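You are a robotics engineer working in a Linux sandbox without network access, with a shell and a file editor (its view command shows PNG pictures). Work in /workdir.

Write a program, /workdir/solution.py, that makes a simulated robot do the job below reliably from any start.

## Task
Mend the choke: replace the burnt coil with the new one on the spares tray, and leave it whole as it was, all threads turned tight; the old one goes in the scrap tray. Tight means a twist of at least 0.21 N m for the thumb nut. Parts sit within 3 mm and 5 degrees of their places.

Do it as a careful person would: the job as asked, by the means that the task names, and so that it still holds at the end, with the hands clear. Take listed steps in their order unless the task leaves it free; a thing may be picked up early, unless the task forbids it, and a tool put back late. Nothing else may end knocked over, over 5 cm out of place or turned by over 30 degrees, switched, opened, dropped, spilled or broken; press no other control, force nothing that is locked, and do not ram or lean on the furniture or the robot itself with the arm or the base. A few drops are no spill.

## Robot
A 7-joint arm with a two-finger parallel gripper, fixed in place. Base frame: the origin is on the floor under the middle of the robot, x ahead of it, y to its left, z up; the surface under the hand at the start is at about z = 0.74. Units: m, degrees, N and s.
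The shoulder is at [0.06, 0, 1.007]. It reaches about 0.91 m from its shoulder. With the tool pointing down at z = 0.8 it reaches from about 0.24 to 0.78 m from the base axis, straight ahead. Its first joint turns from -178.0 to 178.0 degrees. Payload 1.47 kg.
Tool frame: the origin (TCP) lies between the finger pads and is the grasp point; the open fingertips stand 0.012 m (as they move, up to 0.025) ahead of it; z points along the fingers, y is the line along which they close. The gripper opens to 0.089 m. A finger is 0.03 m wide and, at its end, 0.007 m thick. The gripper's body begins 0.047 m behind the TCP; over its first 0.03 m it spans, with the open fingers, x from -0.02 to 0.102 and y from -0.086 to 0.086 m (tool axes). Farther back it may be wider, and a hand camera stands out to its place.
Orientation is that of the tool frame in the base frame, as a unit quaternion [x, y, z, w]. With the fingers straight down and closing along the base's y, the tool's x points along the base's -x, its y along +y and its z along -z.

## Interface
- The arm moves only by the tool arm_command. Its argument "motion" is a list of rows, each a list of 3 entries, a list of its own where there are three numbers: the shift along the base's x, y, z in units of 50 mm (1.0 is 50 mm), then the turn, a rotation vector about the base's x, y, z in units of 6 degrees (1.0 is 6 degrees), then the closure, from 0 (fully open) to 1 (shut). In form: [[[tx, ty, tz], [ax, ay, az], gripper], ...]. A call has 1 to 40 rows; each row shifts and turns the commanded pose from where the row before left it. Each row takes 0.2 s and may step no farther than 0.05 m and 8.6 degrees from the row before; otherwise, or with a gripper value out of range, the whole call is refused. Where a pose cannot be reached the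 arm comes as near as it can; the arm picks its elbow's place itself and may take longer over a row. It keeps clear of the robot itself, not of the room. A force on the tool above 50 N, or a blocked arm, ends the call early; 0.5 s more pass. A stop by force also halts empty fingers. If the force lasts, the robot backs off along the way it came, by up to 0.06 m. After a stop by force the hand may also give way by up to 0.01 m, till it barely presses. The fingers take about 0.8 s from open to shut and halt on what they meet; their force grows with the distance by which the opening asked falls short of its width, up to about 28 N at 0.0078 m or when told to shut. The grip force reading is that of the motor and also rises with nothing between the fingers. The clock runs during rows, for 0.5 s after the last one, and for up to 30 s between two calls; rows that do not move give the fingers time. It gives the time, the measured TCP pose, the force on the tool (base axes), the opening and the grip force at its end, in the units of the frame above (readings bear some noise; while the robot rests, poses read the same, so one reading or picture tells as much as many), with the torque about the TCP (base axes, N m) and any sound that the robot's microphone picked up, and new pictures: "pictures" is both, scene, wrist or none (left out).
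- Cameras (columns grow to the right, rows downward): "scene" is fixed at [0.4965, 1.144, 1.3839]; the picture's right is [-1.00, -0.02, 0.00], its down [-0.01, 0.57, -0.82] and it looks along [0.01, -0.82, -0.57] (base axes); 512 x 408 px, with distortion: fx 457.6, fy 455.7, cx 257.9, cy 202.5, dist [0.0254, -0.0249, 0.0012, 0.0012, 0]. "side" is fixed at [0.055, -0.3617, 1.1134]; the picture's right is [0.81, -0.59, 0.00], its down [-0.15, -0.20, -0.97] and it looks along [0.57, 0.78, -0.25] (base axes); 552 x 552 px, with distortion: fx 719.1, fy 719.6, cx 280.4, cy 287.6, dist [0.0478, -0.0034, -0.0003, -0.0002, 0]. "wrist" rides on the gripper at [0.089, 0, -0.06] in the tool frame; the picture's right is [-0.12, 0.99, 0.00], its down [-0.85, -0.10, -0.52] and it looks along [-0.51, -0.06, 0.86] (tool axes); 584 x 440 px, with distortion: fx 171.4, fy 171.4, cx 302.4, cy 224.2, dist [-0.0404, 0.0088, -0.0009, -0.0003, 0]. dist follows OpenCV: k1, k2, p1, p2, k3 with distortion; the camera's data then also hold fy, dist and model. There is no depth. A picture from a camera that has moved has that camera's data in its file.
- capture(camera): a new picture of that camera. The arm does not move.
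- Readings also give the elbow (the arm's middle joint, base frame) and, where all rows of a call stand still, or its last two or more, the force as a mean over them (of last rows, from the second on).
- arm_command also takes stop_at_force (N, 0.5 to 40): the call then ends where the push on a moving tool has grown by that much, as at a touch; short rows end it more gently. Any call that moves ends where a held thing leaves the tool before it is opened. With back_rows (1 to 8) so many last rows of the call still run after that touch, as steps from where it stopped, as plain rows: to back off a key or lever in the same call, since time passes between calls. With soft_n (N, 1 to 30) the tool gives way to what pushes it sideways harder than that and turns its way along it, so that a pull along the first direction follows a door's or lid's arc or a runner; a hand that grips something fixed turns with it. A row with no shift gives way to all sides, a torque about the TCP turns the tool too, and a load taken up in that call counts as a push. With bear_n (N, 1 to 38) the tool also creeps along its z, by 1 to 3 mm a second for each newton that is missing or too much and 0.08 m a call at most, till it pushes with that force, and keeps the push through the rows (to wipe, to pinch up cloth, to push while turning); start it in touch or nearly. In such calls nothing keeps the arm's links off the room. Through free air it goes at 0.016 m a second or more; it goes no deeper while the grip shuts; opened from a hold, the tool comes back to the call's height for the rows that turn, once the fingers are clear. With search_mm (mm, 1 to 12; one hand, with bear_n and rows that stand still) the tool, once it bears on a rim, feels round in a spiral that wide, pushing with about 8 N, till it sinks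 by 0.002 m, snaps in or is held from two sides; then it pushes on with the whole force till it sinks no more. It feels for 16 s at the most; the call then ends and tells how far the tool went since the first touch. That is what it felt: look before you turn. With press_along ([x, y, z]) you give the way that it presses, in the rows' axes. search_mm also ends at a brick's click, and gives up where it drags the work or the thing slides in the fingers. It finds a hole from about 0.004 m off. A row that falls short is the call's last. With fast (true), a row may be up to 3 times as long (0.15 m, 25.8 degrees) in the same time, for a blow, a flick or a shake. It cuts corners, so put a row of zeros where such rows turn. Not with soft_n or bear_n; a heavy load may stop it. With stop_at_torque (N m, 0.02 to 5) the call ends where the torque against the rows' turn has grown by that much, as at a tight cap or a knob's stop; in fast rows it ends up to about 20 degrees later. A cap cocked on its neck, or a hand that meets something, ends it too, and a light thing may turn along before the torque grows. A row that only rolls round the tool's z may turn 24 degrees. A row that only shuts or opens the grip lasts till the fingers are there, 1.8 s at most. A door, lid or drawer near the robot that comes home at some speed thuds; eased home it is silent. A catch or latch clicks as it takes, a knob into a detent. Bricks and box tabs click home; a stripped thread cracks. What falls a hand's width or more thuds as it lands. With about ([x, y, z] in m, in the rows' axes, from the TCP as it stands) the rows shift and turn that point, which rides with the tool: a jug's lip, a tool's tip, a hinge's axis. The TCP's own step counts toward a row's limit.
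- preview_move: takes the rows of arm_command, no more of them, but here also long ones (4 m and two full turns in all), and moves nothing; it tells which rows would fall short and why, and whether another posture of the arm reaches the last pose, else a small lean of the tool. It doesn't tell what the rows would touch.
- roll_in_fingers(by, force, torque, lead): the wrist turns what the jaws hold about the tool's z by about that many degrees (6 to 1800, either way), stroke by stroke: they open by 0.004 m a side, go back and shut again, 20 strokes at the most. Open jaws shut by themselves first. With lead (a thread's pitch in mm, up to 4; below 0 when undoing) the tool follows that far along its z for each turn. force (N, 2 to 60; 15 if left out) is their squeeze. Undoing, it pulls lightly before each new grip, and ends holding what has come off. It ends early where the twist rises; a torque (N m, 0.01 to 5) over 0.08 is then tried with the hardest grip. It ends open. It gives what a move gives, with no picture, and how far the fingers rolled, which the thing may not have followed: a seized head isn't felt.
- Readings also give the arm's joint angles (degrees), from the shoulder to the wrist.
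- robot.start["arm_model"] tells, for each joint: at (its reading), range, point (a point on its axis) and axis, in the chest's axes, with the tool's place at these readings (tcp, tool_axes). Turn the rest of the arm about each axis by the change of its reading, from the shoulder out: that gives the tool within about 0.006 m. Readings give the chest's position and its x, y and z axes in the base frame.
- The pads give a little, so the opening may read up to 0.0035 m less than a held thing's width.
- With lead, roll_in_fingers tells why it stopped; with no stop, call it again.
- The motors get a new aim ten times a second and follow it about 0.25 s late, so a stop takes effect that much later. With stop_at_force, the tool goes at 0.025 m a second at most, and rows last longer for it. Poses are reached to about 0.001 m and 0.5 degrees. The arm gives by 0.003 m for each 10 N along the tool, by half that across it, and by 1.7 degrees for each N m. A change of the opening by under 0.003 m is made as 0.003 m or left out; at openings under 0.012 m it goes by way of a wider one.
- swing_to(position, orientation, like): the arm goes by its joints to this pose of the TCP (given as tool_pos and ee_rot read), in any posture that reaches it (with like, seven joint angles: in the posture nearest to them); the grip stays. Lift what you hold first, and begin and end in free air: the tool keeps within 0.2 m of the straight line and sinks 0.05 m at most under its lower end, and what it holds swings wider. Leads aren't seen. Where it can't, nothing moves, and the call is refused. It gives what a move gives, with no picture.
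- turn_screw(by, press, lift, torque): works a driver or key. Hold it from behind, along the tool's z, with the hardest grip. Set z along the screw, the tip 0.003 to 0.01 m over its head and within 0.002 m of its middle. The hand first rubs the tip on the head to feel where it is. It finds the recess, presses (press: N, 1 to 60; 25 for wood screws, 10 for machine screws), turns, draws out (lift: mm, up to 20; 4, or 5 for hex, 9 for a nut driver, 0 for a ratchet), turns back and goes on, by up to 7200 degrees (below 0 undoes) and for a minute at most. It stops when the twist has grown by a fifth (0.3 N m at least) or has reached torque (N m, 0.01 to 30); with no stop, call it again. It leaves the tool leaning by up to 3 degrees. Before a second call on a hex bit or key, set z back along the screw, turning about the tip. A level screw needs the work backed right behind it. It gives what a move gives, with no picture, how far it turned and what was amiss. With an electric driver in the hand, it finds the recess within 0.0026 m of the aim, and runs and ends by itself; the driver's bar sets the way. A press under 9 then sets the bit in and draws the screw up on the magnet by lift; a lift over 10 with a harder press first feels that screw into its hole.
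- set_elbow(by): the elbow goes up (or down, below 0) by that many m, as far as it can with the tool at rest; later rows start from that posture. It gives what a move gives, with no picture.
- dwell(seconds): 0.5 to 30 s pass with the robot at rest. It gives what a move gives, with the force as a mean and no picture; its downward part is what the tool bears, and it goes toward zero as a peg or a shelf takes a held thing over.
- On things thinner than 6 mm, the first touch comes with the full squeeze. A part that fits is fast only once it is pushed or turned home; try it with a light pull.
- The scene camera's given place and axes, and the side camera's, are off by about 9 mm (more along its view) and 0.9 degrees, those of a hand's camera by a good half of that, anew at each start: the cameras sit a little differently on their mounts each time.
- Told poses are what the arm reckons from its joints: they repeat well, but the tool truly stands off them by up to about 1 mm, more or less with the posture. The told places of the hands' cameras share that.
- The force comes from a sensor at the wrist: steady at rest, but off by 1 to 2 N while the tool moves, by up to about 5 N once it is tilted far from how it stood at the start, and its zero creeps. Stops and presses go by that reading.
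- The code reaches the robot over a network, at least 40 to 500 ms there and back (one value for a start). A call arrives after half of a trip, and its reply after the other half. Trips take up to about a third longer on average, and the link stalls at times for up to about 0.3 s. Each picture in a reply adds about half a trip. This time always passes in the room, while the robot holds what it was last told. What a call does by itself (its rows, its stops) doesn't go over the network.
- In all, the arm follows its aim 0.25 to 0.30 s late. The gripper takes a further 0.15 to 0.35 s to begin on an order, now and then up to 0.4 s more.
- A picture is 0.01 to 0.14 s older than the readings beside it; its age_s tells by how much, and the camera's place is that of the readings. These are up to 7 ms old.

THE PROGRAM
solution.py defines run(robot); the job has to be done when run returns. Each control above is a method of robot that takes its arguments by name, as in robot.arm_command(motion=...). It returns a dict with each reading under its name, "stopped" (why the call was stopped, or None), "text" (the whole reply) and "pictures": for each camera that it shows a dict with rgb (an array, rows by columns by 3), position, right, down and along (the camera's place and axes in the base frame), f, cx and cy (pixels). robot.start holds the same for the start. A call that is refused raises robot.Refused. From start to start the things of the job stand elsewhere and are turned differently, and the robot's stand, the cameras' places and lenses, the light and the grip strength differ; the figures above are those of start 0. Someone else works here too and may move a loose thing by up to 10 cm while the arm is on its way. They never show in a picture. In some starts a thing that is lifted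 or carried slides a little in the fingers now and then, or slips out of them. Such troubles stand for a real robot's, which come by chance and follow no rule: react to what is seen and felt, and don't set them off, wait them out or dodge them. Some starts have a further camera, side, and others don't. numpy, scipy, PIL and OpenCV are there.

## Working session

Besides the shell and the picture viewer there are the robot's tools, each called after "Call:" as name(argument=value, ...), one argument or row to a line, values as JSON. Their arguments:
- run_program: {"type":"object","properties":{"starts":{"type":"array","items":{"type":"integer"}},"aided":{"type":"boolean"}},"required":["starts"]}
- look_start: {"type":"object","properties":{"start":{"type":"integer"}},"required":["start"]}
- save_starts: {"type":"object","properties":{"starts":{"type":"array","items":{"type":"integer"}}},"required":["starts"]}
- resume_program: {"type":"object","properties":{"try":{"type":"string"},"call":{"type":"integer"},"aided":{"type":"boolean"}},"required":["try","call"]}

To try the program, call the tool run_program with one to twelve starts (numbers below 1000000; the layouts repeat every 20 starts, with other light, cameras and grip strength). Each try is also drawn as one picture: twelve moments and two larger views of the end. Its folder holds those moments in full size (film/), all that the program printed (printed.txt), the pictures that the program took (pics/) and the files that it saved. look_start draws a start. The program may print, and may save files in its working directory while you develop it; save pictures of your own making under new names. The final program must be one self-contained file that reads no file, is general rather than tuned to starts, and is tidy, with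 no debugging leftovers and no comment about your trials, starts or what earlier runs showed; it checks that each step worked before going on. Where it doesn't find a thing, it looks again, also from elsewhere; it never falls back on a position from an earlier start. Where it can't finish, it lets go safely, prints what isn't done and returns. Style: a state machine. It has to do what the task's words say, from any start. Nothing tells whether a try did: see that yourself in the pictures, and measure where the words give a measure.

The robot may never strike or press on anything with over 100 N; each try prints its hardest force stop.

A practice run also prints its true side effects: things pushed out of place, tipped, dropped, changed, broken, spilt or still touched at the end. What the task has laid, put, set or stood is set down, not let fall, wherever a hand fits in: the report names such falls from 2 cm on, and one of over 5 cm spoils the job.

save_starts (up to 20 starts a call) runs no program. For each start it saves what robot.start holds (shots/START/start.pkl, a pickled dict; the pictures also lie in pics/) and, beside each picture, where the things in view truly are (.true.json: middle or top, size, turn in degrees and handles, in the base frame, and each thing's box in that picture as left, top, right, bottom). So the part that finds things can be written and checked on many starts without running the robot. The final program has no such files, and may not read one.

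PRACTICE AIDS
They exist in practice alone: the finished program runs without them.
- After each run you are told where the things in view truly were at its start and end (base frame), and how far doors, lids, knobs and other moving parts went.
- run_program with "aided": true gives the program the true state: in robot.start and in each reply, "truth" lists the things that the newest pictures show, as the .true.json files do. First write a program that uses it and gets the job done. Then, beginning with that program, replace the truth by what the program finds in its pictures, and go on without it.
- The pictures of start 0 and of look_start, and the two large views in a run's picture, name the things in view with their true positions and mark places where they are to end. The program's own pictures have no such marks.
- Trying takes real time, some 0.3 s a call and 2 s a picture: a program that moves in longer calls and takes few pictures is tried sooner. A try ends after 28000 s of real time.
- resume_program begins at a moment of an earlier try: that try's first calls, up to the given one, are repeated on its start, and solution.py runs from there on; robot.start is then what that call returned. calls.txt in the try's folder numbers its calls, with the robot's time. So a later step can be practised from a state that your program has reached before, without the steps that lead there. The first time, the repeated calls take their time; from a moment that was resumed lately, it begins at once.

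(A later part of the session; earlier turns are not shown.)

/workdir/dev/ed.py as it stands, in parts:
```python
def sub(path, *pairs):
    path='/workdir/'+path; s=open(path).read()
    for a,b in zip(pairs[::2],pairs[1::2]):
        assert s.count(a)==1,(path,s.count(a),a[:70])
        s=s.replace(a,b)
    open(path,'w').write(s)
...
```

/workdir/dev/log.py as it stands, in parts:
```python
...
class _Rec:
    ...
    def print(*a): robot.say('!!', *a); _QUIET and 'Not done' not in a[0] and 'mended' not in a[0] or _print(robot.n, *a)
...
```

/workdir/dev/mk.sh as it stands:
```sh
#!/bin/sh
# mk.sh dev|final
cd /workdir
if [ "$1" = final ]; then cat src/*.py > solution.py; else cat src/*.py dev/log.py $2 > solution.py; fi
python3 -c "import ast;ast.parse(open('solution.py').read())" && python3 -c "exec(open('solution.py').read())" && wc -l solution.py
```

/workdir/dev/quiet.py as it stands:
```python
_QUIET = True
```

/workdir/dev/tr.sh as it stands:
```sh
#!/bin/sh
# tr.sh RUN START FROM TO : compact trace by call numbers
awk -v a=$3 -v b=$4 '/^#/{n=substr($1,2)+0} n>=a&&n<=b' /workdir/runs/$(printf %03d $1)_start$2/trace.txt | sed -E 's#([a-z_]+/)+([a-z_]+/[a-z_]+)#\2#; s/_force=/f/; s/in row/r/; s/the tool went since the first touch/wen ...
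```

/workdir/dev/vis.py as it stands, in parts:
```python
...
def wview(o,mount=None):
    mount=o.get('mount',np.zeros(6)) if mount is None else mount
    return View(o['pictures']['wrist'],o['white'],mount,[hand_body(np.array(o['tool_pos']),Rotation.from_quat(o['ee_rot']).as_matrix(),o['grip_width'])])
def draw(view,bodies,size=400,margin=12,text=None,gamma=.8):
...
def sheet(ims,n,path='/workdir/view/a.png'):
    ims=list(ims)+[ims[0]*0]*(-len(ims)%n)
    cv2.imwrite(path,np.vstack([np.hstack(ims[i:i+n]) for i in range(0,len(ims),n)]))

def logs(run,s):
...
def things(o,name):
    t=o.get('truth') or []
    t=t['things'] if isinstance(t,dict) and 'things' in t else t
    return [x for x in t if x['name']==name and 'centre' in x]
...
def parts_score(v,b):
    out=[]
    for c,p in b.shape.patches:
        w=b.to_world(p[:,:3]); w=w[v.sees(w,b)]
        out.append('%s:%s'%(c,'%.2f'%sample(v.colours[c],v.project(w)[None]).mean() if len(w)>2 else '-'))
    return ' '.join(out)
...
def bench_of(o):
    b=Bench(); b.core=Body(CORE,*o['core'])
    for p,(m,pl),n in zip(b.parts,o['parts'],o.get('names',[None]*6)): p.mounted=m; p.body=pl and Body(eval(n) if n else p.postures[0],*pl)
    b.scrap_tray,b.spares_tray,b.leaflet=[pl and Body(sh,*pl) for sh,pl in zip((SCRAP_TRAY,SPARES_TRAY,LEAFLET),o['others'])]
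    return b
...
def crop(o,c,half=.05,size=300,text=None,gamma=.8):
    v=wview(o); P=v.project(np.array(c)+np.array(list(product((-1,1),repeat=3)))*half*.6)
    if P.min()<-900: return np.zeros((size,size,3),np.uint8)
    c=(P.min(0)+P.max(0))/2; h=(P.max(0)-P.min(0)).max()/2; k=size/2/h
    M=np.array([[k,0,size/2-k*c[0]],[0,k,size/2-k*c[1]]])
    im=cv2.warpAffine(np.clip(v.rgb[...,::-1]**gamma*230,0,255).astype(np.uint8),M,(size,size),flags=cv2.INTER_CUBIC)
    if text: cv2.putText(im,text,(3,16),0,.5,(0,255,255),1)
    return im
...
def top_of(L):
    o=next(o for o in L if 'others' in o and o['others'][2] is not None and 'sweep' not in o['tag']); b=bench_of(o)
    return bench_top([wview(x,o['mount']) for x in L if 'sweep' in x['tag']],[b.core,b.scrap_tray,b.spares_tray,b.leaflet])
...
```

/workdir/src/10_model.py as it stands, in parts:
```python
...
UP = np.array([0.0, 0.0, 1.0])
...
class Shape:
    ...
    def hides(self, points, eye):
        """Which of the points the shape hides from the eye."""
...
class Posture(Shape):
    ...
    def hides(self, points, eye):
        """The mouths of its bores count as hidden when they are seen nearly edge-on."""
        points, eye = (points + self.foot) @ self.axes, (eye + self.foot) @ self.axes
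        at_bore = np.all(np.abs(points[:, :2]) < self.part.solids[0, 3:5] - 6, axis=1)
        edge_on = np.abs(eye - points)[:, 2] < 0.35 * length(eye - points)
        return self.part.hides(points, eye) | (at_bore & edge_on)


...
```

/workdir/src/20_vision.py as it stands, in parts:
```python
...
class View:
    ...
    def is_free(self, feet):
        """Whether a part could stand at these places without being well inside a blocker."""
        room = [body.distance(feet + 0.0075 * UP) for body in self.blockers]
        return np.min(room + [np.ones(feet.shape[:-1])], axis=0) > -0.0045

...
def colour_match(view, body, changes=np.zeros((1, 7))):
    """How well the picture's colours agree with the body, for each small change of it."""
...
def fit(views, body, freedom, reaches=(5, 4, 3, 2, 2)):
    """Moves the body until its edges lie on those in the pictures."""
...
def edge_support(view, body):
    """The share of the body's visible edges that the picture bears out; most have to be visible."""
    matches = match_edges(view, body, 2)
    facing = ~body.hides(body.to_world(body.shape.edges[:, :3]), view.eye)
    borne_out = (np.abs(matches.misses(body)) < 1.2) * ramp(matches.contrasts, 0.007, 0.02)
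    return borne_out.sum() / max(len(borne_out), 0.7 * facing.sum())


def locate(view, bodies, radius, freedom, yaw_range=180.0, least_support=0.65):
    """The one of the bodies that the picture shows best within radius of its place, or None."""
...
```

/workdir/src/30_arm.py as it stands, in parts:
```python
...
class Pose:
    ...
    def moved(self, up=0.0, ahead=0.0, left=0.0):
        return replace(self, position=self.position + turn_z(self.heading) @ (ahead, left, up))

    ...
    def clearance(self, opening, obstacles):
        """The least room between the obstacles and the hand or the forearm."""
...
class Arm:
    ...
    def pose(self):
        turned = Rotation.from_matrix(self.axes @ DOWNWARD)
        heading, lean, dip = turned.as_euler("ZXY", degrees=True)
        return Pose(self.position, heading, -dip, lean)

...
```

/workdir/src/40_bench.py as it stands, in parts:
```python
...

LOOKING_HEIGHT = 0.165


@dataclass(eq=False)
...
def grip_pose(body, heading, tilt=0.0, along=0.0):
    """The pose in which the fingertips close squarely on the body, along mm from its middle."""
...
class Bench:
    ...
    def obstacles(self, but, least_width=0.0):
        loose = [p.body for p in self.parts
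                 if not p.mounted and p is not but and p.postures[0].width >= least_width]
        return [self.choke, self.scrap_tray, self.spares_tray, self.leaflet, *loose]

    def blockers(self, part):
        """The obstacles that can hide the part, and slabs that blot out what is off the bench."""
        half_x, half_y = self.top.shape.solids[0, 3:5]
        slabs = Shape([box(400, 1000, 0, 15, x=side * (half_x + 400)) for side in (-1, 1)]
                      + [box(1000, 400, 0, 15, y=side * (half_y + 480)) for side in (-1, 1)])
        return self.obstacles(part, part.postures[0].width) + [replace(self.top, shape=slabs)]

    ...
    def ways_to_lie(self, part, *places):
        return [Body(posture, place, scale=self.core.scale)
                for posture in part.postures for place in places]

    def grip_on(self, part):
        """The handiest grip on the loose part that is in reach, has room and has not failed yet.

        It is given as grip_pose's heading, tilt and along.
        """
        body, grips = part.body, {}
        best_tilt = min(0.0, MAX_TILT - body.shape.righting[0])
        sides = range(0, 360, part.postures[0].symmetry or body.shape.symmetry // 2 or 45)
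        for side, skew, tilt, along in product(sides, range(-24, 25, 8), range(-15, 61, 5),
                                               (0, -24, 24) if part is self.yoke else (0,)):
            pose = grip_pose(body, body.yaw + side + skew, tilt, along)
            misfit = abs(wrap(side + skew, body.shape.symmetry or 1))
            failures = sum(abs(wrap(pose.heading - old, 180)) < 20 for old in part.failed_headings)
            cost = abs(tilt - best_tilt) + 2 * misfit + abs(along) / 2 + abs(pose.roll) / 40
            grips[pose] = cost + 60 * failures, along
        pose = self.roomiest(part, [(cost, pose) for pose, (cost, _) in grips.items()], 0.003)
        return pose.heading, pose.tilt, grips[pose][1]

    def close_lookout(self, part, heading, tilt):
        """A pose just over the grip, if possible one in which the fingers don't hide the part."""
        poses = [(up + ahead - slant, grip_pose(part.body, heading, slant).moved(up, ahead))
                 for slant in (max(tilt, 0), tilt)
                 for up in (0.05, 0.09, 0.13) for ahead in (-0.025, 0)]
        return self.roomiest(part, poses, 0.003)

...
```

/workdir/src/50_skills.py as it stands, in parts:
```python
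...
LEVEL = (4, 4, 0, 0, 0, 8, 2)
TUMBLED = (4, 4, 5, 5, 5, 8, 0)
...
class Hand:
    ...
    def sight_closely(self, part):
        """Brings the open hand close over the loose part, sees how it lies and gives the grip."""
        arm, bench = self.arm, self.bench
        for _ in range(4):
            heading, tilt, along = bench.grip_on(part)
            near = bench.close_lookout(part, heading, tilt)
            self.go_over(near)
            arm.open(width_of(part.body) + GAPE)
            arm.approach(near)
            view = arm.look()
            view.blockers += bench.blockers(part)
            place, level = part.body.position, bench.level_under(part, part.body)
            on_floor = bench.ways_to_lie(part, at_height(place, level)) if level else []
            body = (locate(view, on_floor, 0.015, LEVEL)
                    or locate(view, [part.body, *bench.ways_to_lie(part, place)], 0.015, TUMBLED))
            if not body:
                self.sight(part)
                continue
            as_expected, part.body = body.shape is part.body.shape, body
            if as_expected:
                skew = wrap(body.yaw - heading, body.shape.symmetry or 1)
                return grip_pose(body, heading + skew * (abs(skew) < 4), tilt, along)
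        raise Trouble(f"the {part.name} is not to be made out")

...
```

View /workdir/view/a.png

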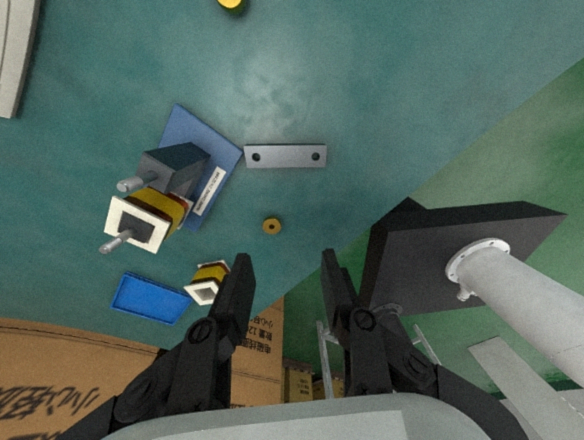

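```bash
cd /workdir/dev && sed -n 60,100p vis.py; ./tr.sh 29 59 963 978 130; cat > t20.py <<'EOF'
from vis import *
L=logs(29,59); o=[o for o in L if o['n']==971][0]; b=bench_of(o)
g=b.grip_on(b.yoke); print(g)
for up in (0,.05,.09,.13):
  for ah in (-.025,0):
    p=grip_pose(b.yoke.body,g[0],g[1]).moved(up,ah); print(up,ah,p.reachable,p.roll,p.stretch,[round(p.clearance(.048,[x]),3) for x in b.obstacles(b.yoke)])
EOF
python3 t20.py
```

```text
        print('   cand %.2f'%sc,((t3.position-b.position)*1000).round(),'yaw %.0f %.0f %.0f sc %.3f'%(t.yaw,t2.yaw,t3.yaw,t3.scale/b.scale),'col %.2f edge %.2f'%(colour_match(v,t3)[0],edge_support(v,t3)),parts_score(v,t3))
    if not R: print('   no cand',parts_score(v,b))
    return R[0] if R else b

def bench_of(o):
    b=Bench(); b.core=Body(CORE,*o['core'])
    for p,(m,pl),n in zip(b.parts,o['parts'],o.get('names',[None]*6)): p.mounted=m; p.body=pl and Body(eval(n) if n else p.postures[0],*pl)
    b.scrap_tray,b.spares_tray,b.leaflet=[pl and Body(sh,*pl) for sh,pl in zip((SCRAP_TRAY,SPARES_TRAY,LEAFLET),o['others'])]
    return b
def tool(o): return np.array(o['tool_pos']),Rotation.from_quat(o['ee_rot']).as_matrix()
def carried(o):
    if o.get('held') is None: return None
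    p,R=tool(o); h=o['hold']; return Body(eval(o['holdname']) if 'holdname' in o else Bench().parts[o['held']].postures[0],p+R@h[0],R@h[1],h[2])
def raw(o,text=None,size=None):
    im=np.ascontiguousarray(o['pictures']['wrist']['rgb'][...,::-1])
    if size: im=cv2.resize(im,(size,size*3//4),interpolation=cv2.INTER_AREA)
    if text: cv2.putText(im,text,(3,16),0,.5,(0,255,255),1)
    return im
def crop(o,c,half=.05,size=300,text=None,gamma=.8):
    v=wview(o); P=v.project(np.array(c)+np.array(list(product((-1,1),repeat=3)))*half*.6)
    if P.min()<-900: return np.zeros((size,size,3),np.uint8)
    c=(P.min(0)+P.max(0))/2; h=(P.max(0)-P.min(0)).max()/2; k=size/2/h
    M=np.array([[k,0,size/2-k*c[0]],[0,k,size/2-k*c[1]]])
    im=cv2.warpAffine(np.clip(v.rgb[...,::-1]**gamma*230,0,255).astype(np.uint8),M,(size,size),flags=cv2.INTER_CUBIC)
    if text: cv2.putText(im,text,(3,16),0,.5,(0,255,255),1)
    return im
from itertools import product

def top_of(L):
    o=next(o for o in L if 'others' in o and o['others'][2] is not None and 'sweep' not in o['tag']); b=bench_of(o)
    return bench_top([wview(x,o['mount']) for x in L if 'sweep' in x['tag']],[b.core,b.scrap_tray,b.spares_tray,b.leaflet])
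def pmap(f,items):
    import multiprocessing as mp
    cv2.setNumThreads(1)
    with mp.Pool(2) as P: return P.map(f,items,1)
#963 PICTURE 155 look_over/look
    locate YOKE[0] r.02 NONE .1s
    locate YOKE[0] r.3 [.3075 .3757 .7361] yaw 85.4 sc 1.016 moved [  9.1 -28.8  -5.5] col .92 edge .94 3.4s
#964 t2016.8 travel/follow 28  p[.2584,.3805,.9073] h-4.4 t-.2,.1 j64 F[-.2,.6,.6] M.02 w.036 g0 
#965 PICTURE 156 look_over/look
    locate YOKE[0] r.02 [.3054 .3777 .7361] yaw 86.8 sc 1.033 moved [-2.1  2.   . ] col .97 edge .91 .1s
!! EX: there is no room for the hand at the yoke
#966 t2019.1 recover/open 1  p[.2584,.3805,.9074] h-4.2 t-.2,.0 j64 F[-.2,.6,.6] M.02 w.0461 g0 
#967 t2020.5 travel/follow 2  p[.2584,.3805,.9074] h-4.2 t-.2,.0 j64 F[-.2,.6,.7] M.02 w.0461 g0 
#968 t2023.2 travel/follow 9  p[.2518,.4756,.9062] h46.9 t.2,.1 j29 F[-.3,1.0,.4] M.02 w.0461 g0 
#969 PICTURE 157 look_over/look
    locate CHOKE r.02 [.2858 .5122 .7416] yaw -42.9 sc 1.016 moved [-.1  .1 -. ] col .81 edge .89 .1s
#970 t2026.7 travel/follow 9  p[.2563,.3801,.9071] h-3.4 t-.2,-.2 j63 F[-.4,1.0,.4] M.02 w.0461 g0 
#971 PICTURE 158 look_over/look
    locate YOKE[0] r.02 [.3057 .3778 .7361] yaw 86.8 sc 1.032 moved [.3 .  . ] col .91 edge .95 .1s
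!! EX: there is no room for the hand at the yoke
#972 t2029.0 recover/open 1  p[.2561,.3806,.9071] h-3.2 t-.2,-.2 j63 F[-.4,1.0,.5] M.02 w.0562 g0 
#973 t2030.4 travel/follow 2  p[.2561,.3806,.9071] h-3.2 t-.2,-.2 j63 F[-.4,1.0,.5] M.02 w.0562 g0 
#974 t2033.1 travel/follow 9  p[.2521,.476,.9067] h47.1 t-.2,.2 j29 F[-.9,1.1,.4] M.02 w.0562 g0 
#975 PICTURE 159 look_over/look
    locate CHOKE r.02 [.2857 .5123 .7416] yaw -43.0 sc 1.016 moved [-.1  .1  . ] col .81 edge .89 .1s
#976 t2036.6 travel/follow 9  p[.2561,.38,.9067] h-3.4 t.3,-.2 j64 F[-.6,.7,.8] M.01 w.0562 g0 
#977 PICTURE 160 look_over/look
    locate YOKE[0] r.02 [.3053 .3778 .7361] yaw 86.6 sc 1.031 moved [-.4  .   . ] col .92 edge .94 .1s
!! EX: there is no room for the hand at the yoke
!! RESULT yoke#942:LOST/77s
#978 t2038.9 recover/open 1  p[.256,.3803,.9065] h-3.3 t.3,-.1 j64 F[-.7,.8,.8] M.01 w.0659 g0 
(np.float64(266.7973224589222), 0, -24)
0 -0.025 False 151.9166051017674 0.39652448802892204 [np.float64(0.015), np.float64(0.187), np.float64(0.273), np.float64(0.164), np.float64(0.069), np.float64(0.034), np.float64(0.233), np.float64(0.14)]
0 0 False 150.4199738172661 0.3746227600228249 [np.float64(0.039), np.float64(0.174), np.float64(0.288), np.float64(0.18), np.float64(0.072), np.float64(0.037), np.float64(0.223), np.float64(0.156)]
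0.05 -0.025 False 151.9166051017674 0.4001556566691734 [np.float64(0.048), np.float64(0.207), np.float64(0.285), np.float64(0.182), np.float64(0.098), np.float64(0.06), np.float64(0.246), np.float64(0.151)]
0.05 0 False 150.4199738172661 0.3784641228503142 [np.float64(0.06), np.float64(0.196), np.float64(0.3), np.float64(0.196), np.float64(0.1), np.float64(0.061), np.float64(0.237), np.float64(0.166)]
0.09 -0.025 False 151.9166051017674 0.40747865407960737 [np.float64(0.056), np.float64(0.23), np.float64(0.3), np.float64(0.198), np.float64(0.119), np.float64(0.089), np.float64(0.263), np.float64(0.168)]
0.09 0 False 150.4199738172661 0.38619864869138093 [np.float64(0.079), np.float64(0.217), np.float64(0.314), np.float64(0.213), np.float64(0.121), np.float64(0.09), np.float64(0.249), np.float64(0.182)]
0.13 -0.025 False 151.9166051017674 0.41851303145388347 [np.float64(0.07), np.float64(0.247), np.float64(0.317), np.float64(0.217), np.float64(0.148), np.float64(0.125), np.float64(0.279), np.float64(0.186)]
0.13 0 False 150.4199738172661 0.39782370494634883 [np.float64(0.093), np.float64(0.233), np.float64(0.332), np.float64(0.231), np.float64(0.149), np.float64(0.125), np.float64(0.266), np.float64(0.198)]
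```

```bash
cd /workdir/dev && cat > t20.py <<'EOF'
from vis import *
L=logs(29,58); ims=[]
for o in L:
    if o['n'] in (759,761,763,765,769,773,792,794,796,996,1000,1076):
        ims.append(crop(o,np.array([.575,.342,.745]),.08,200,str(o['n'])))
        print(o['n'],[(np.round(t['centre'],3).tolist(),t['tilt']) for t in things(o,'thumb nut')])
sheet(ims,6)
EOF
python3 t20.py
```

```text
759 [([0.58, 0.354, 0.75], 90), ([0.582, 0.325, 0.744], 0)]
761 [([0.58, 0.354, 0.75], 90), ([0.582, 0.325, 0.744], 0)]
763 [([0.58, 0.354, 0.75], 90), ([0.582, 0.325, 0.744], 0)]
765 [([0.58, 0.354, 0.75], 90), ([0.582, 0.325, 0.744], 0)]
769 [([0.58, 0.354, 0.75], 90), ([0.582, 0.325, 0.744], 0)]
773 [([0.58, 0.354, 0.75], 90), ([0.582, 0.325, 0.744], 0)]
792 [([0.56, 0.337, 0.744], 0), ([0.583, 0.314, 0.744], 0)]
794 [([0.56, 0.337, 0.744], 0), ([0.583, 0.314, 0.744], 0)]
796 [([0.56, 0.337, 0.744], 0), ([0.583, 0.314, 0.744], 0)]
996 [([0.561, 0.336, 0.744], 0), ([0.589, 0.33, 0.744], 0)]
1000 [([0.561, 0.336, 0.744], 0), ([0.589, 0.33, 0.744], 0)]
1076 [([0.561, 0.336, 0.744], 0), ([0.589, 0.33, 0.744], 0)]
```

View /workdir/view/a.png

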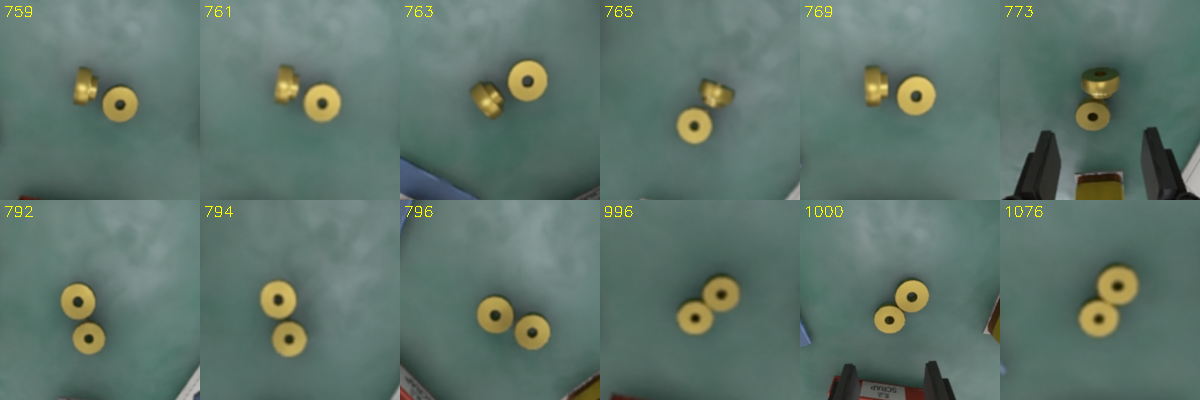

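```bash
cd /workdir/dev && cat > t20.py <<'EOF'
from vis import *
L=logs(29,58); last=None
for o in L:
    if 360<o['n']<760 and 'parts' in o:
        bel=[(np.round(p[1][0][:2]*1000/10).astype(int)*10).tolist() for p in o['parts'][:2]]
        tr=[(np.round(np.array(t['centre'][:2])*1000/10).astype(int)*10).tolist() for t in things(o,'thumb nut')]
        if (bel,tr)!=last and len(tr)==2: print(o['n'],o['tag'][-60:],bel,tr); last=(bel,tr)
EOF
python3 t20.py
```

```text
369 se/take_squarely/sight_choke/track/look_round/look_over/look [[550, 400], [360, 440]] [[510, 310], [580, 310]]
387 _exercise/take_squarely/take_off/grasp/sight_closely/look [[510, 310], [360, 440]] [[510, 310], [580, 310]]
410 /recover/park/set_down/sight/track/look_round/look_over/look [[580, 320], [360, 440]] [[580, 320], [580, 320]]
423 se/take_squarely/sight_choke/track/look_round/look_over/look [[570, 320], [360, 440]] [[580, 320], [580, 320]]
456 exercise/park/set_down/sight/track/look_round/look_over/look [[580, 320], [360, 440]] [[580, 330], [580, 320]]
488 ercise/_drop/take_squarely/take_off/grasp/sight_closely/look [[580, 320], [580, 320]] [[580, 330], [580, 320]]
503 squarely/park/set_down/sight/track/look_round/look_over/look [[580, 320], [360, 440]] [[360, 440], [580, 320]]
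524 se/take_squarely/sight_choke/track/look_round/look_over/look [[580, 320], [370, 450]] [[410, 510], [580, 320]]
532 _exercise/take_squarely/take_off/grasp/sight_closely/look [[580, 320], [410, 510]] [[410, 510], [580, 320]]
551 squarely/park/set_down/sight/track/look_round/look_over/look [[580, 320], [360, 440]] [[340, 440], [580, 320]]
555 se/take_squarely/sight_choke/track/look_round/look_over/look [[580, 320], [340, 440]] [[340, 440], [580, 320]]
578 exercise/park/set_down/sight/track/look_round/look_over/look [[580, 320], [360, 440]] [[360, 440], [580, 320]]
741 ercise/_drop/take_squarely/take_off/grasp/sight_closely/look [[360, 440], [360, 440]] [[360, 440], [580, 320]]
759 squarely/park/set_down/sight/track/look_round/look_over/look [[580, 350], [360, 440]] [[580, 350], [580, 320]]
```

```bash
cd /workdir/dev && ./tr.sh 29 58 728 736 140; cat > t20.py <<'EOF'
from vis import *
L=logs(29,58); top=top_of(L); ims=[]
for o in L:
    if 729<o['n']<736:
        b=bench_of(o); b.top=top; v=wview(o); p=b.nuts[0]; v.blockers+=b.blockers(p)
        t=fit([v],p.body,LEVEL); print(o['n'],p.body.position,p.body.scale/b.core.scale,b.height,t.position,t.scale/p.body.scale,colour_match(v,t),edge_support(v,t),parts_score(v,t))
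        ims.append(draw(v,t,300))
sheet(ims,3)
EOF
python3 t20.py
```

```text
#728 t1389.9 travel/follow 10  p[.4389,.4522,.9017] h37.4 t.3,-.0 j16 F[.8,.4,.0] M.0 w.0364 g0 
#729 PICTURE 132 look_over/look
    locate CHOKE r.02 [.4798 .4821 .7366] yaw 127.6 sc 1.033 moved [-.1 -.2  . ] col .83 edge .80 .1s
#730 t1392.7 travel/follow 8  p[.5364,.2961,.9017] h32.4 t-.1,-.0 j1 F[.6,.6,.4] M-.01 w.0364 g0 
#731 PICTURE 133 look_over/look
    locate NUT[0] r.02 NONE .1s
    locate NUT[0] r.3 NONE 1.5s
#732 t1396.0 travel/follow 4  p[.5368,.2954,.9922] h32.3 t-.1,.1 j1 F[1.1,.3,-.3] M.0 w.0364 g0 
#733 PICTURE 134 look_over/look
    locate NUT[0] r.02 NONE .1s
    locate NUT[0] r.3 NONE 1.4s
#734 t1400.3 travel/follow 10  p[.5318,.3373,.9011] h-18.1 t-.1,.0 j54 F[.9,.1,-.1] M-.01 w.0364 g0 
#735 PICTURE 135 look_over/look
    locate NUT[0] r.02 NONE .1s
    locate NUT[0] r.3 [.3627 .4407 .7384] yaw 2.2 sc 1.033 moved [-215.9  118.6    1.8] col 1.00 edge .90 1.6s
#736 t1406.0 travel/follow 16  p[.3332,.3996,.9014] h55.3 t.6,.2 j2 F[.6,.2,.1] M-.01 w.0364 g0 
731 [0.5786 0.3221 0.7366] 1.0301497019558694 0.736567576941865 [0.5786 0.3221 0.7366] 1.0 [0.6508] 0.0 brass:- hole:- not brass:1.00
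733 [0.5786 0.3221 0.7366] 1.0301497019558694 0.736567576941865 [0.5786 0.3221 0.7366] 1.0 [0.6508] 0.0 brass:- hole:- not brass:1.00
735 [0.5786 0.3221 0.7366] 1.0301497019558694 0.736567576941865 [0.5786 0.3221 0.7366] 1.0 [0.6508] 0.0 brass:- hole:- not brass:1.00
```

View /workdir/view/a.png

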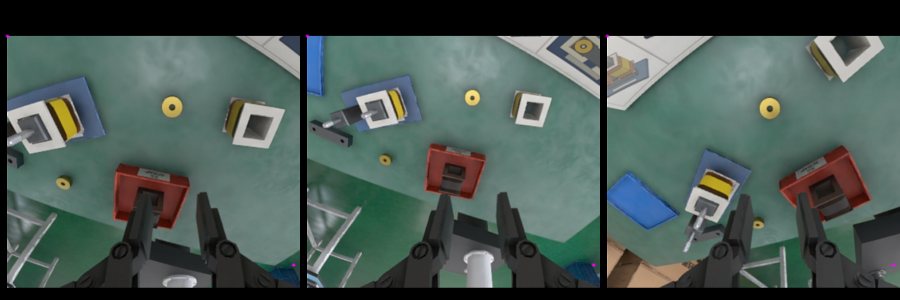

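```bash
cd /workdir/dev && cat > t20.py <<'EOF'
from vis import *
L=logs(29,58); top=top_of(L); ims=[]
o=[o for o in L if o['n']==731][0]
b=bench_of(o); b.top=top; v=wview(o); p=b.nuts[0]
for x in b.blockers(p): print(x.position,round(x.yaw),round(x.scale,2),len(x.shape.solids),x.hides(p.body.position[None]+.015*UP,v.eye))
print([(t['name'],t['centre'],t['yaw']) for t in o['truth'] if 'centre' in t and t['name'] in('leaflet','spares tray','scrap tray')], v.eye)
print(top.shape.solids)
EOF
python3 t20.py; grep -n '!!' ../runs/029_start58/trace.txt | head -12 | cut -c1-80
```

```text
[0.4798 0.4821 0.7366] 128 1.03 9 [False]
[0.4077 0.2788 0.7366] 15 0.98 5 [False]
[0.4997 0.6892 0.7366] 13 1.05 5 [False]
[0.6877 0.3219 0.7366] -84 1.02 10 [False]
[0.3598 0.4416 0.7366] 96 1.02 2 [False]
[0.4029 0.279  0.7366] 14 1.0 3 [ True]
[0.6207 0.2236 0.7366] 23 1.04 3 [False]
[0.5681 0.4319 0.7366] -176 1.0 4 [False]
[('scrap tray', [0.407, 0.28, 0.751], 105.0), ('leaflet', [0.791, 0.33, 0.875], -84.0), ('spares tray', [0.496, 0.69, 0.742], -80.0)] [0.6188 0.3422 0.9656]
[[  0.       0.       0.     315.9918 338.0474 500.       0.    ]]
230:!! DROPPED burnt coil
263:!! RESULT burnt#208:0/53s
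329:!! DROPPED yoke
358:!! RESULT yoke#288:0/44s
428:!! DROPPED thumb nut
475:!! EX: the thumb nut did not come to stand
580:!! RESULT nut#367:1/212s
659:!! DROPPED thumb nut
728:!! RESULT nut#522:0/92s
778:!! DROPPED new coil
845:!! RESULT coil#620:0/90s
869:!! DROPPED yoke
```

```bash
cd /workdir/dev && cat ed.py && cat > e1.py <<'EOF'
from ed import *
sub('src/10_model.py','''        at_bore = np.all(np.abs(points[:, :2]) < self.part.solids[0, 3:5] - 6, axis=1)
''','''        middle, half = np.split(self.part.solids[0, :6], 2)
        at_bore = np.all(np.abs(points - middle) < half + (-6, -6, 6), axis=1)
''')
sub('src/20_vision.py','feet + 0.0075 * UP','feet + 0.01 * UP','axis=0) > -0.0045','axis=0) > -0.0035')
sub('src/40_bench.py','''            grips[pose] = cost + 60 * failures, along
''','''            if pose.moved(up=CLOSE_HEIGHTS[0]).reachable:
                grips[pose] = cost + 60 * failures, along
''','''LOOKING_HEIGHT = 0.165
''','''LOOKING_HEIGHT = 0.165
CLOSE_HEIGHTS = (0.05, 0.09, 0.13)  # how far over a grip the last look is taken
''','def close_lookout(self, part, heading, tilt):','def close_lookout(self, part, heading, tilt, along):',
'grip_pose(part.body, heading, slant).moved','grip_pose(part.body, heading, slant, along).moved',
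'''                 for slant in (max(tilt, 0), tilt)
                 for up in (0.05, 0.09, 0.13) for ahead in (-0.025, 0)]''',
'''                 for slant, up, ahead in product((max(tilt, 0), tilt), CLOSE_HEIGHTS, (-0.025, 0))]''')
sub('src/50_skills.py','bench.close_lookout(part, heading, tilt)','bench.close_lookout(part, heading, tilt, along)')
EOF
python3 e1.py; cat t17.py; cat t18.py
```

```text
def sub(path, *pairs):
    path='/workdir/'+path; s=open(path).read()
    for a,b in zip(pairs[::2],pairs[1::2]):
        assert s.count(a)==1,(path,s.count(a),a[:70])
        s=s.replace(a,b)
    open(path,'w').write(s)
def between(path,a,b,new):
    path='/workdir/'+path; s=open(path).read()
    assert s.count(a)==1,(s.count(a),a); i=s.index(a); j=s.index(b,i+1) if b else len(s)
    open(path,'w').write(s[:i]+new+s[j:])
"""scores of true and false sightings"""
from vis import *
import re,collections
S=collections.defaultdict(list)
N={'NUT':'thumb nut','YOKE':'yoke bar','GOOD_COIL':'coil','BURNT_COIL':'burnt coil'}
for d in [d for r in sys.argv[1:] for d in glob.glob(f'/workdir/runs/{int(r):03d}_start*')]:
    L=pickle.load(open(d+'/log.pkl','rb'))
    for l in open(d+'/trace.txt'):
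        if m:=re.match(r'#\d+ PICTURE (\d+)',l): o=L[int(m[1])]
        m=re.match(r'\s+locate (\w+)\[(\d)\] r(\S+) \[(.*?)\] .*col (\S+) edge (\S+)',l)
        if not m or m[3]=='0.015': continue
        p=np.array(m[4].split(),float); ok=any(length(np.array(t['centre'])[:2]-p[:2])<.025 for t in things(o,N[m[1]]))
        S[m[1][0]+m[2],m[3]=='0.07',ok].append(float(m[5])*float(m[6]))
for k in sorted({k[:2] for k in S}):
    f=lambda v,q:f'{len(v):4d} '+' '.join('%.2f'%x for x in np.percentile(v,q)) if v else '-'
    print(k[0],'ledge' if k[1] else 'bench','true',f(S[k+(True,)],(0,2,10,25,50)),'| false',f(S[k+(False,)],(50,75,90,100)))
"""is the known stretch of bench wide enough for the looks of normal runs?"""
from vis import *
import re
def one(d):
    run,s=map(int,re.findall(r'\d+',d.split('/')[-1])); L=logs(run,s); top=top_of(L); shift=rise=0; out=0
    for o in L:
        if 'look_over' in o['tag'] and o['others'][2] is not None:
            b=bench_of(o); b.top=top; p,R=tool(o); h,l,t=Rotation.from_matrix(R@DOWNWARD).as_euler('ZXY',degrees=True); P=Pose(p,h,-t,l)
            shift=max(shift,length(b.confined(P).position-p)); rise=max(rise,b.passing_height(P)-b.height-.165)
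    o=[o for o in L if 'sight/track' in o['tag']][-1]; b=bench_of(o); b.top=top; part=b.nuts[1]; v=wview(o); v.blockers+=b.blockers(part)
    f=locate(v,b.ways_to_lie(part,part.body.position),.3,TUMBLED); b.grip_on(part); b.grip_on(b.burnt)
    return f'{s}:{shift*1000:.0f}/{rise*1000:.0f}/{f.score if f else 0:.1f}'
print(*pmap(one,[d for r in sys.argv[1:] for d in glob.glob(f'/workdir/runs/{int(r):03d}_start*')]))
```

```bash
cd /workdir/dev && python3 t18.py 23; cat > t20.py <<'EOF'
from vis import *
L=logs(29,58); top=top_of(L)
for o in L:
    if 729<o['n']<736:
        b=bench_of(o); b.top=top; v=wview(o); p=b.nuts[0]; v.blockers+=b.blockers(p)
        f=locate(v,[p.body],.02,LEVEL,10); g=locate(v,b.ways_to_lie(p,b.nuts[1].body.position),.1,TUMBLED); print(o['n'],f and (f.position,f.score),g and (g.position,g.score))
L=logs(29,59); o=[o for o in L if o['n']==971][0]; b=bench_of(o)
g=b.grip_on(b.yoke); print(g,b.close_lookout(b.yoke,*g))
EOF
python3 t20.py; cd .. && dev/mk.sh dev dev/quiet.py && awk 'length>100' src/*.py
```

```text
47:0/0/1.0 49:0/0/1.0 46:0/0/1.0 41:0/0/1.0 45:0/0/1.0 40:0/0/1.0 51:0/0/1.0 44:0/0/1.0 50:0/0/1.0 48:0/0/1.0 42:0/0/1.0 43:0/0/1.0
731 (array([0.5824, 0.3241, 0.7366]), np.float64(1.0)) None
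733 (array([0.5825, 0.3244, 0.7366]), np.float64(1.0)) (array([0.3596, 0.4413, 0.733 ]), np.float64(0.47183713610847816))
735 (array([0.5824, 0.3244, 0.7366]), np.float64(1.0)) (array([0.3608, 0.4417, 0.7368]), np.float64(0.9220036150095723))
(np.float64(266.7973224589222), 0, -24) Pose(position=array([0.3026, 0.3542, 0.8159]), heading=np.float64(266.7973224589222), tilt=0, lean=np.float64(0.0))
1733 solution.py
```

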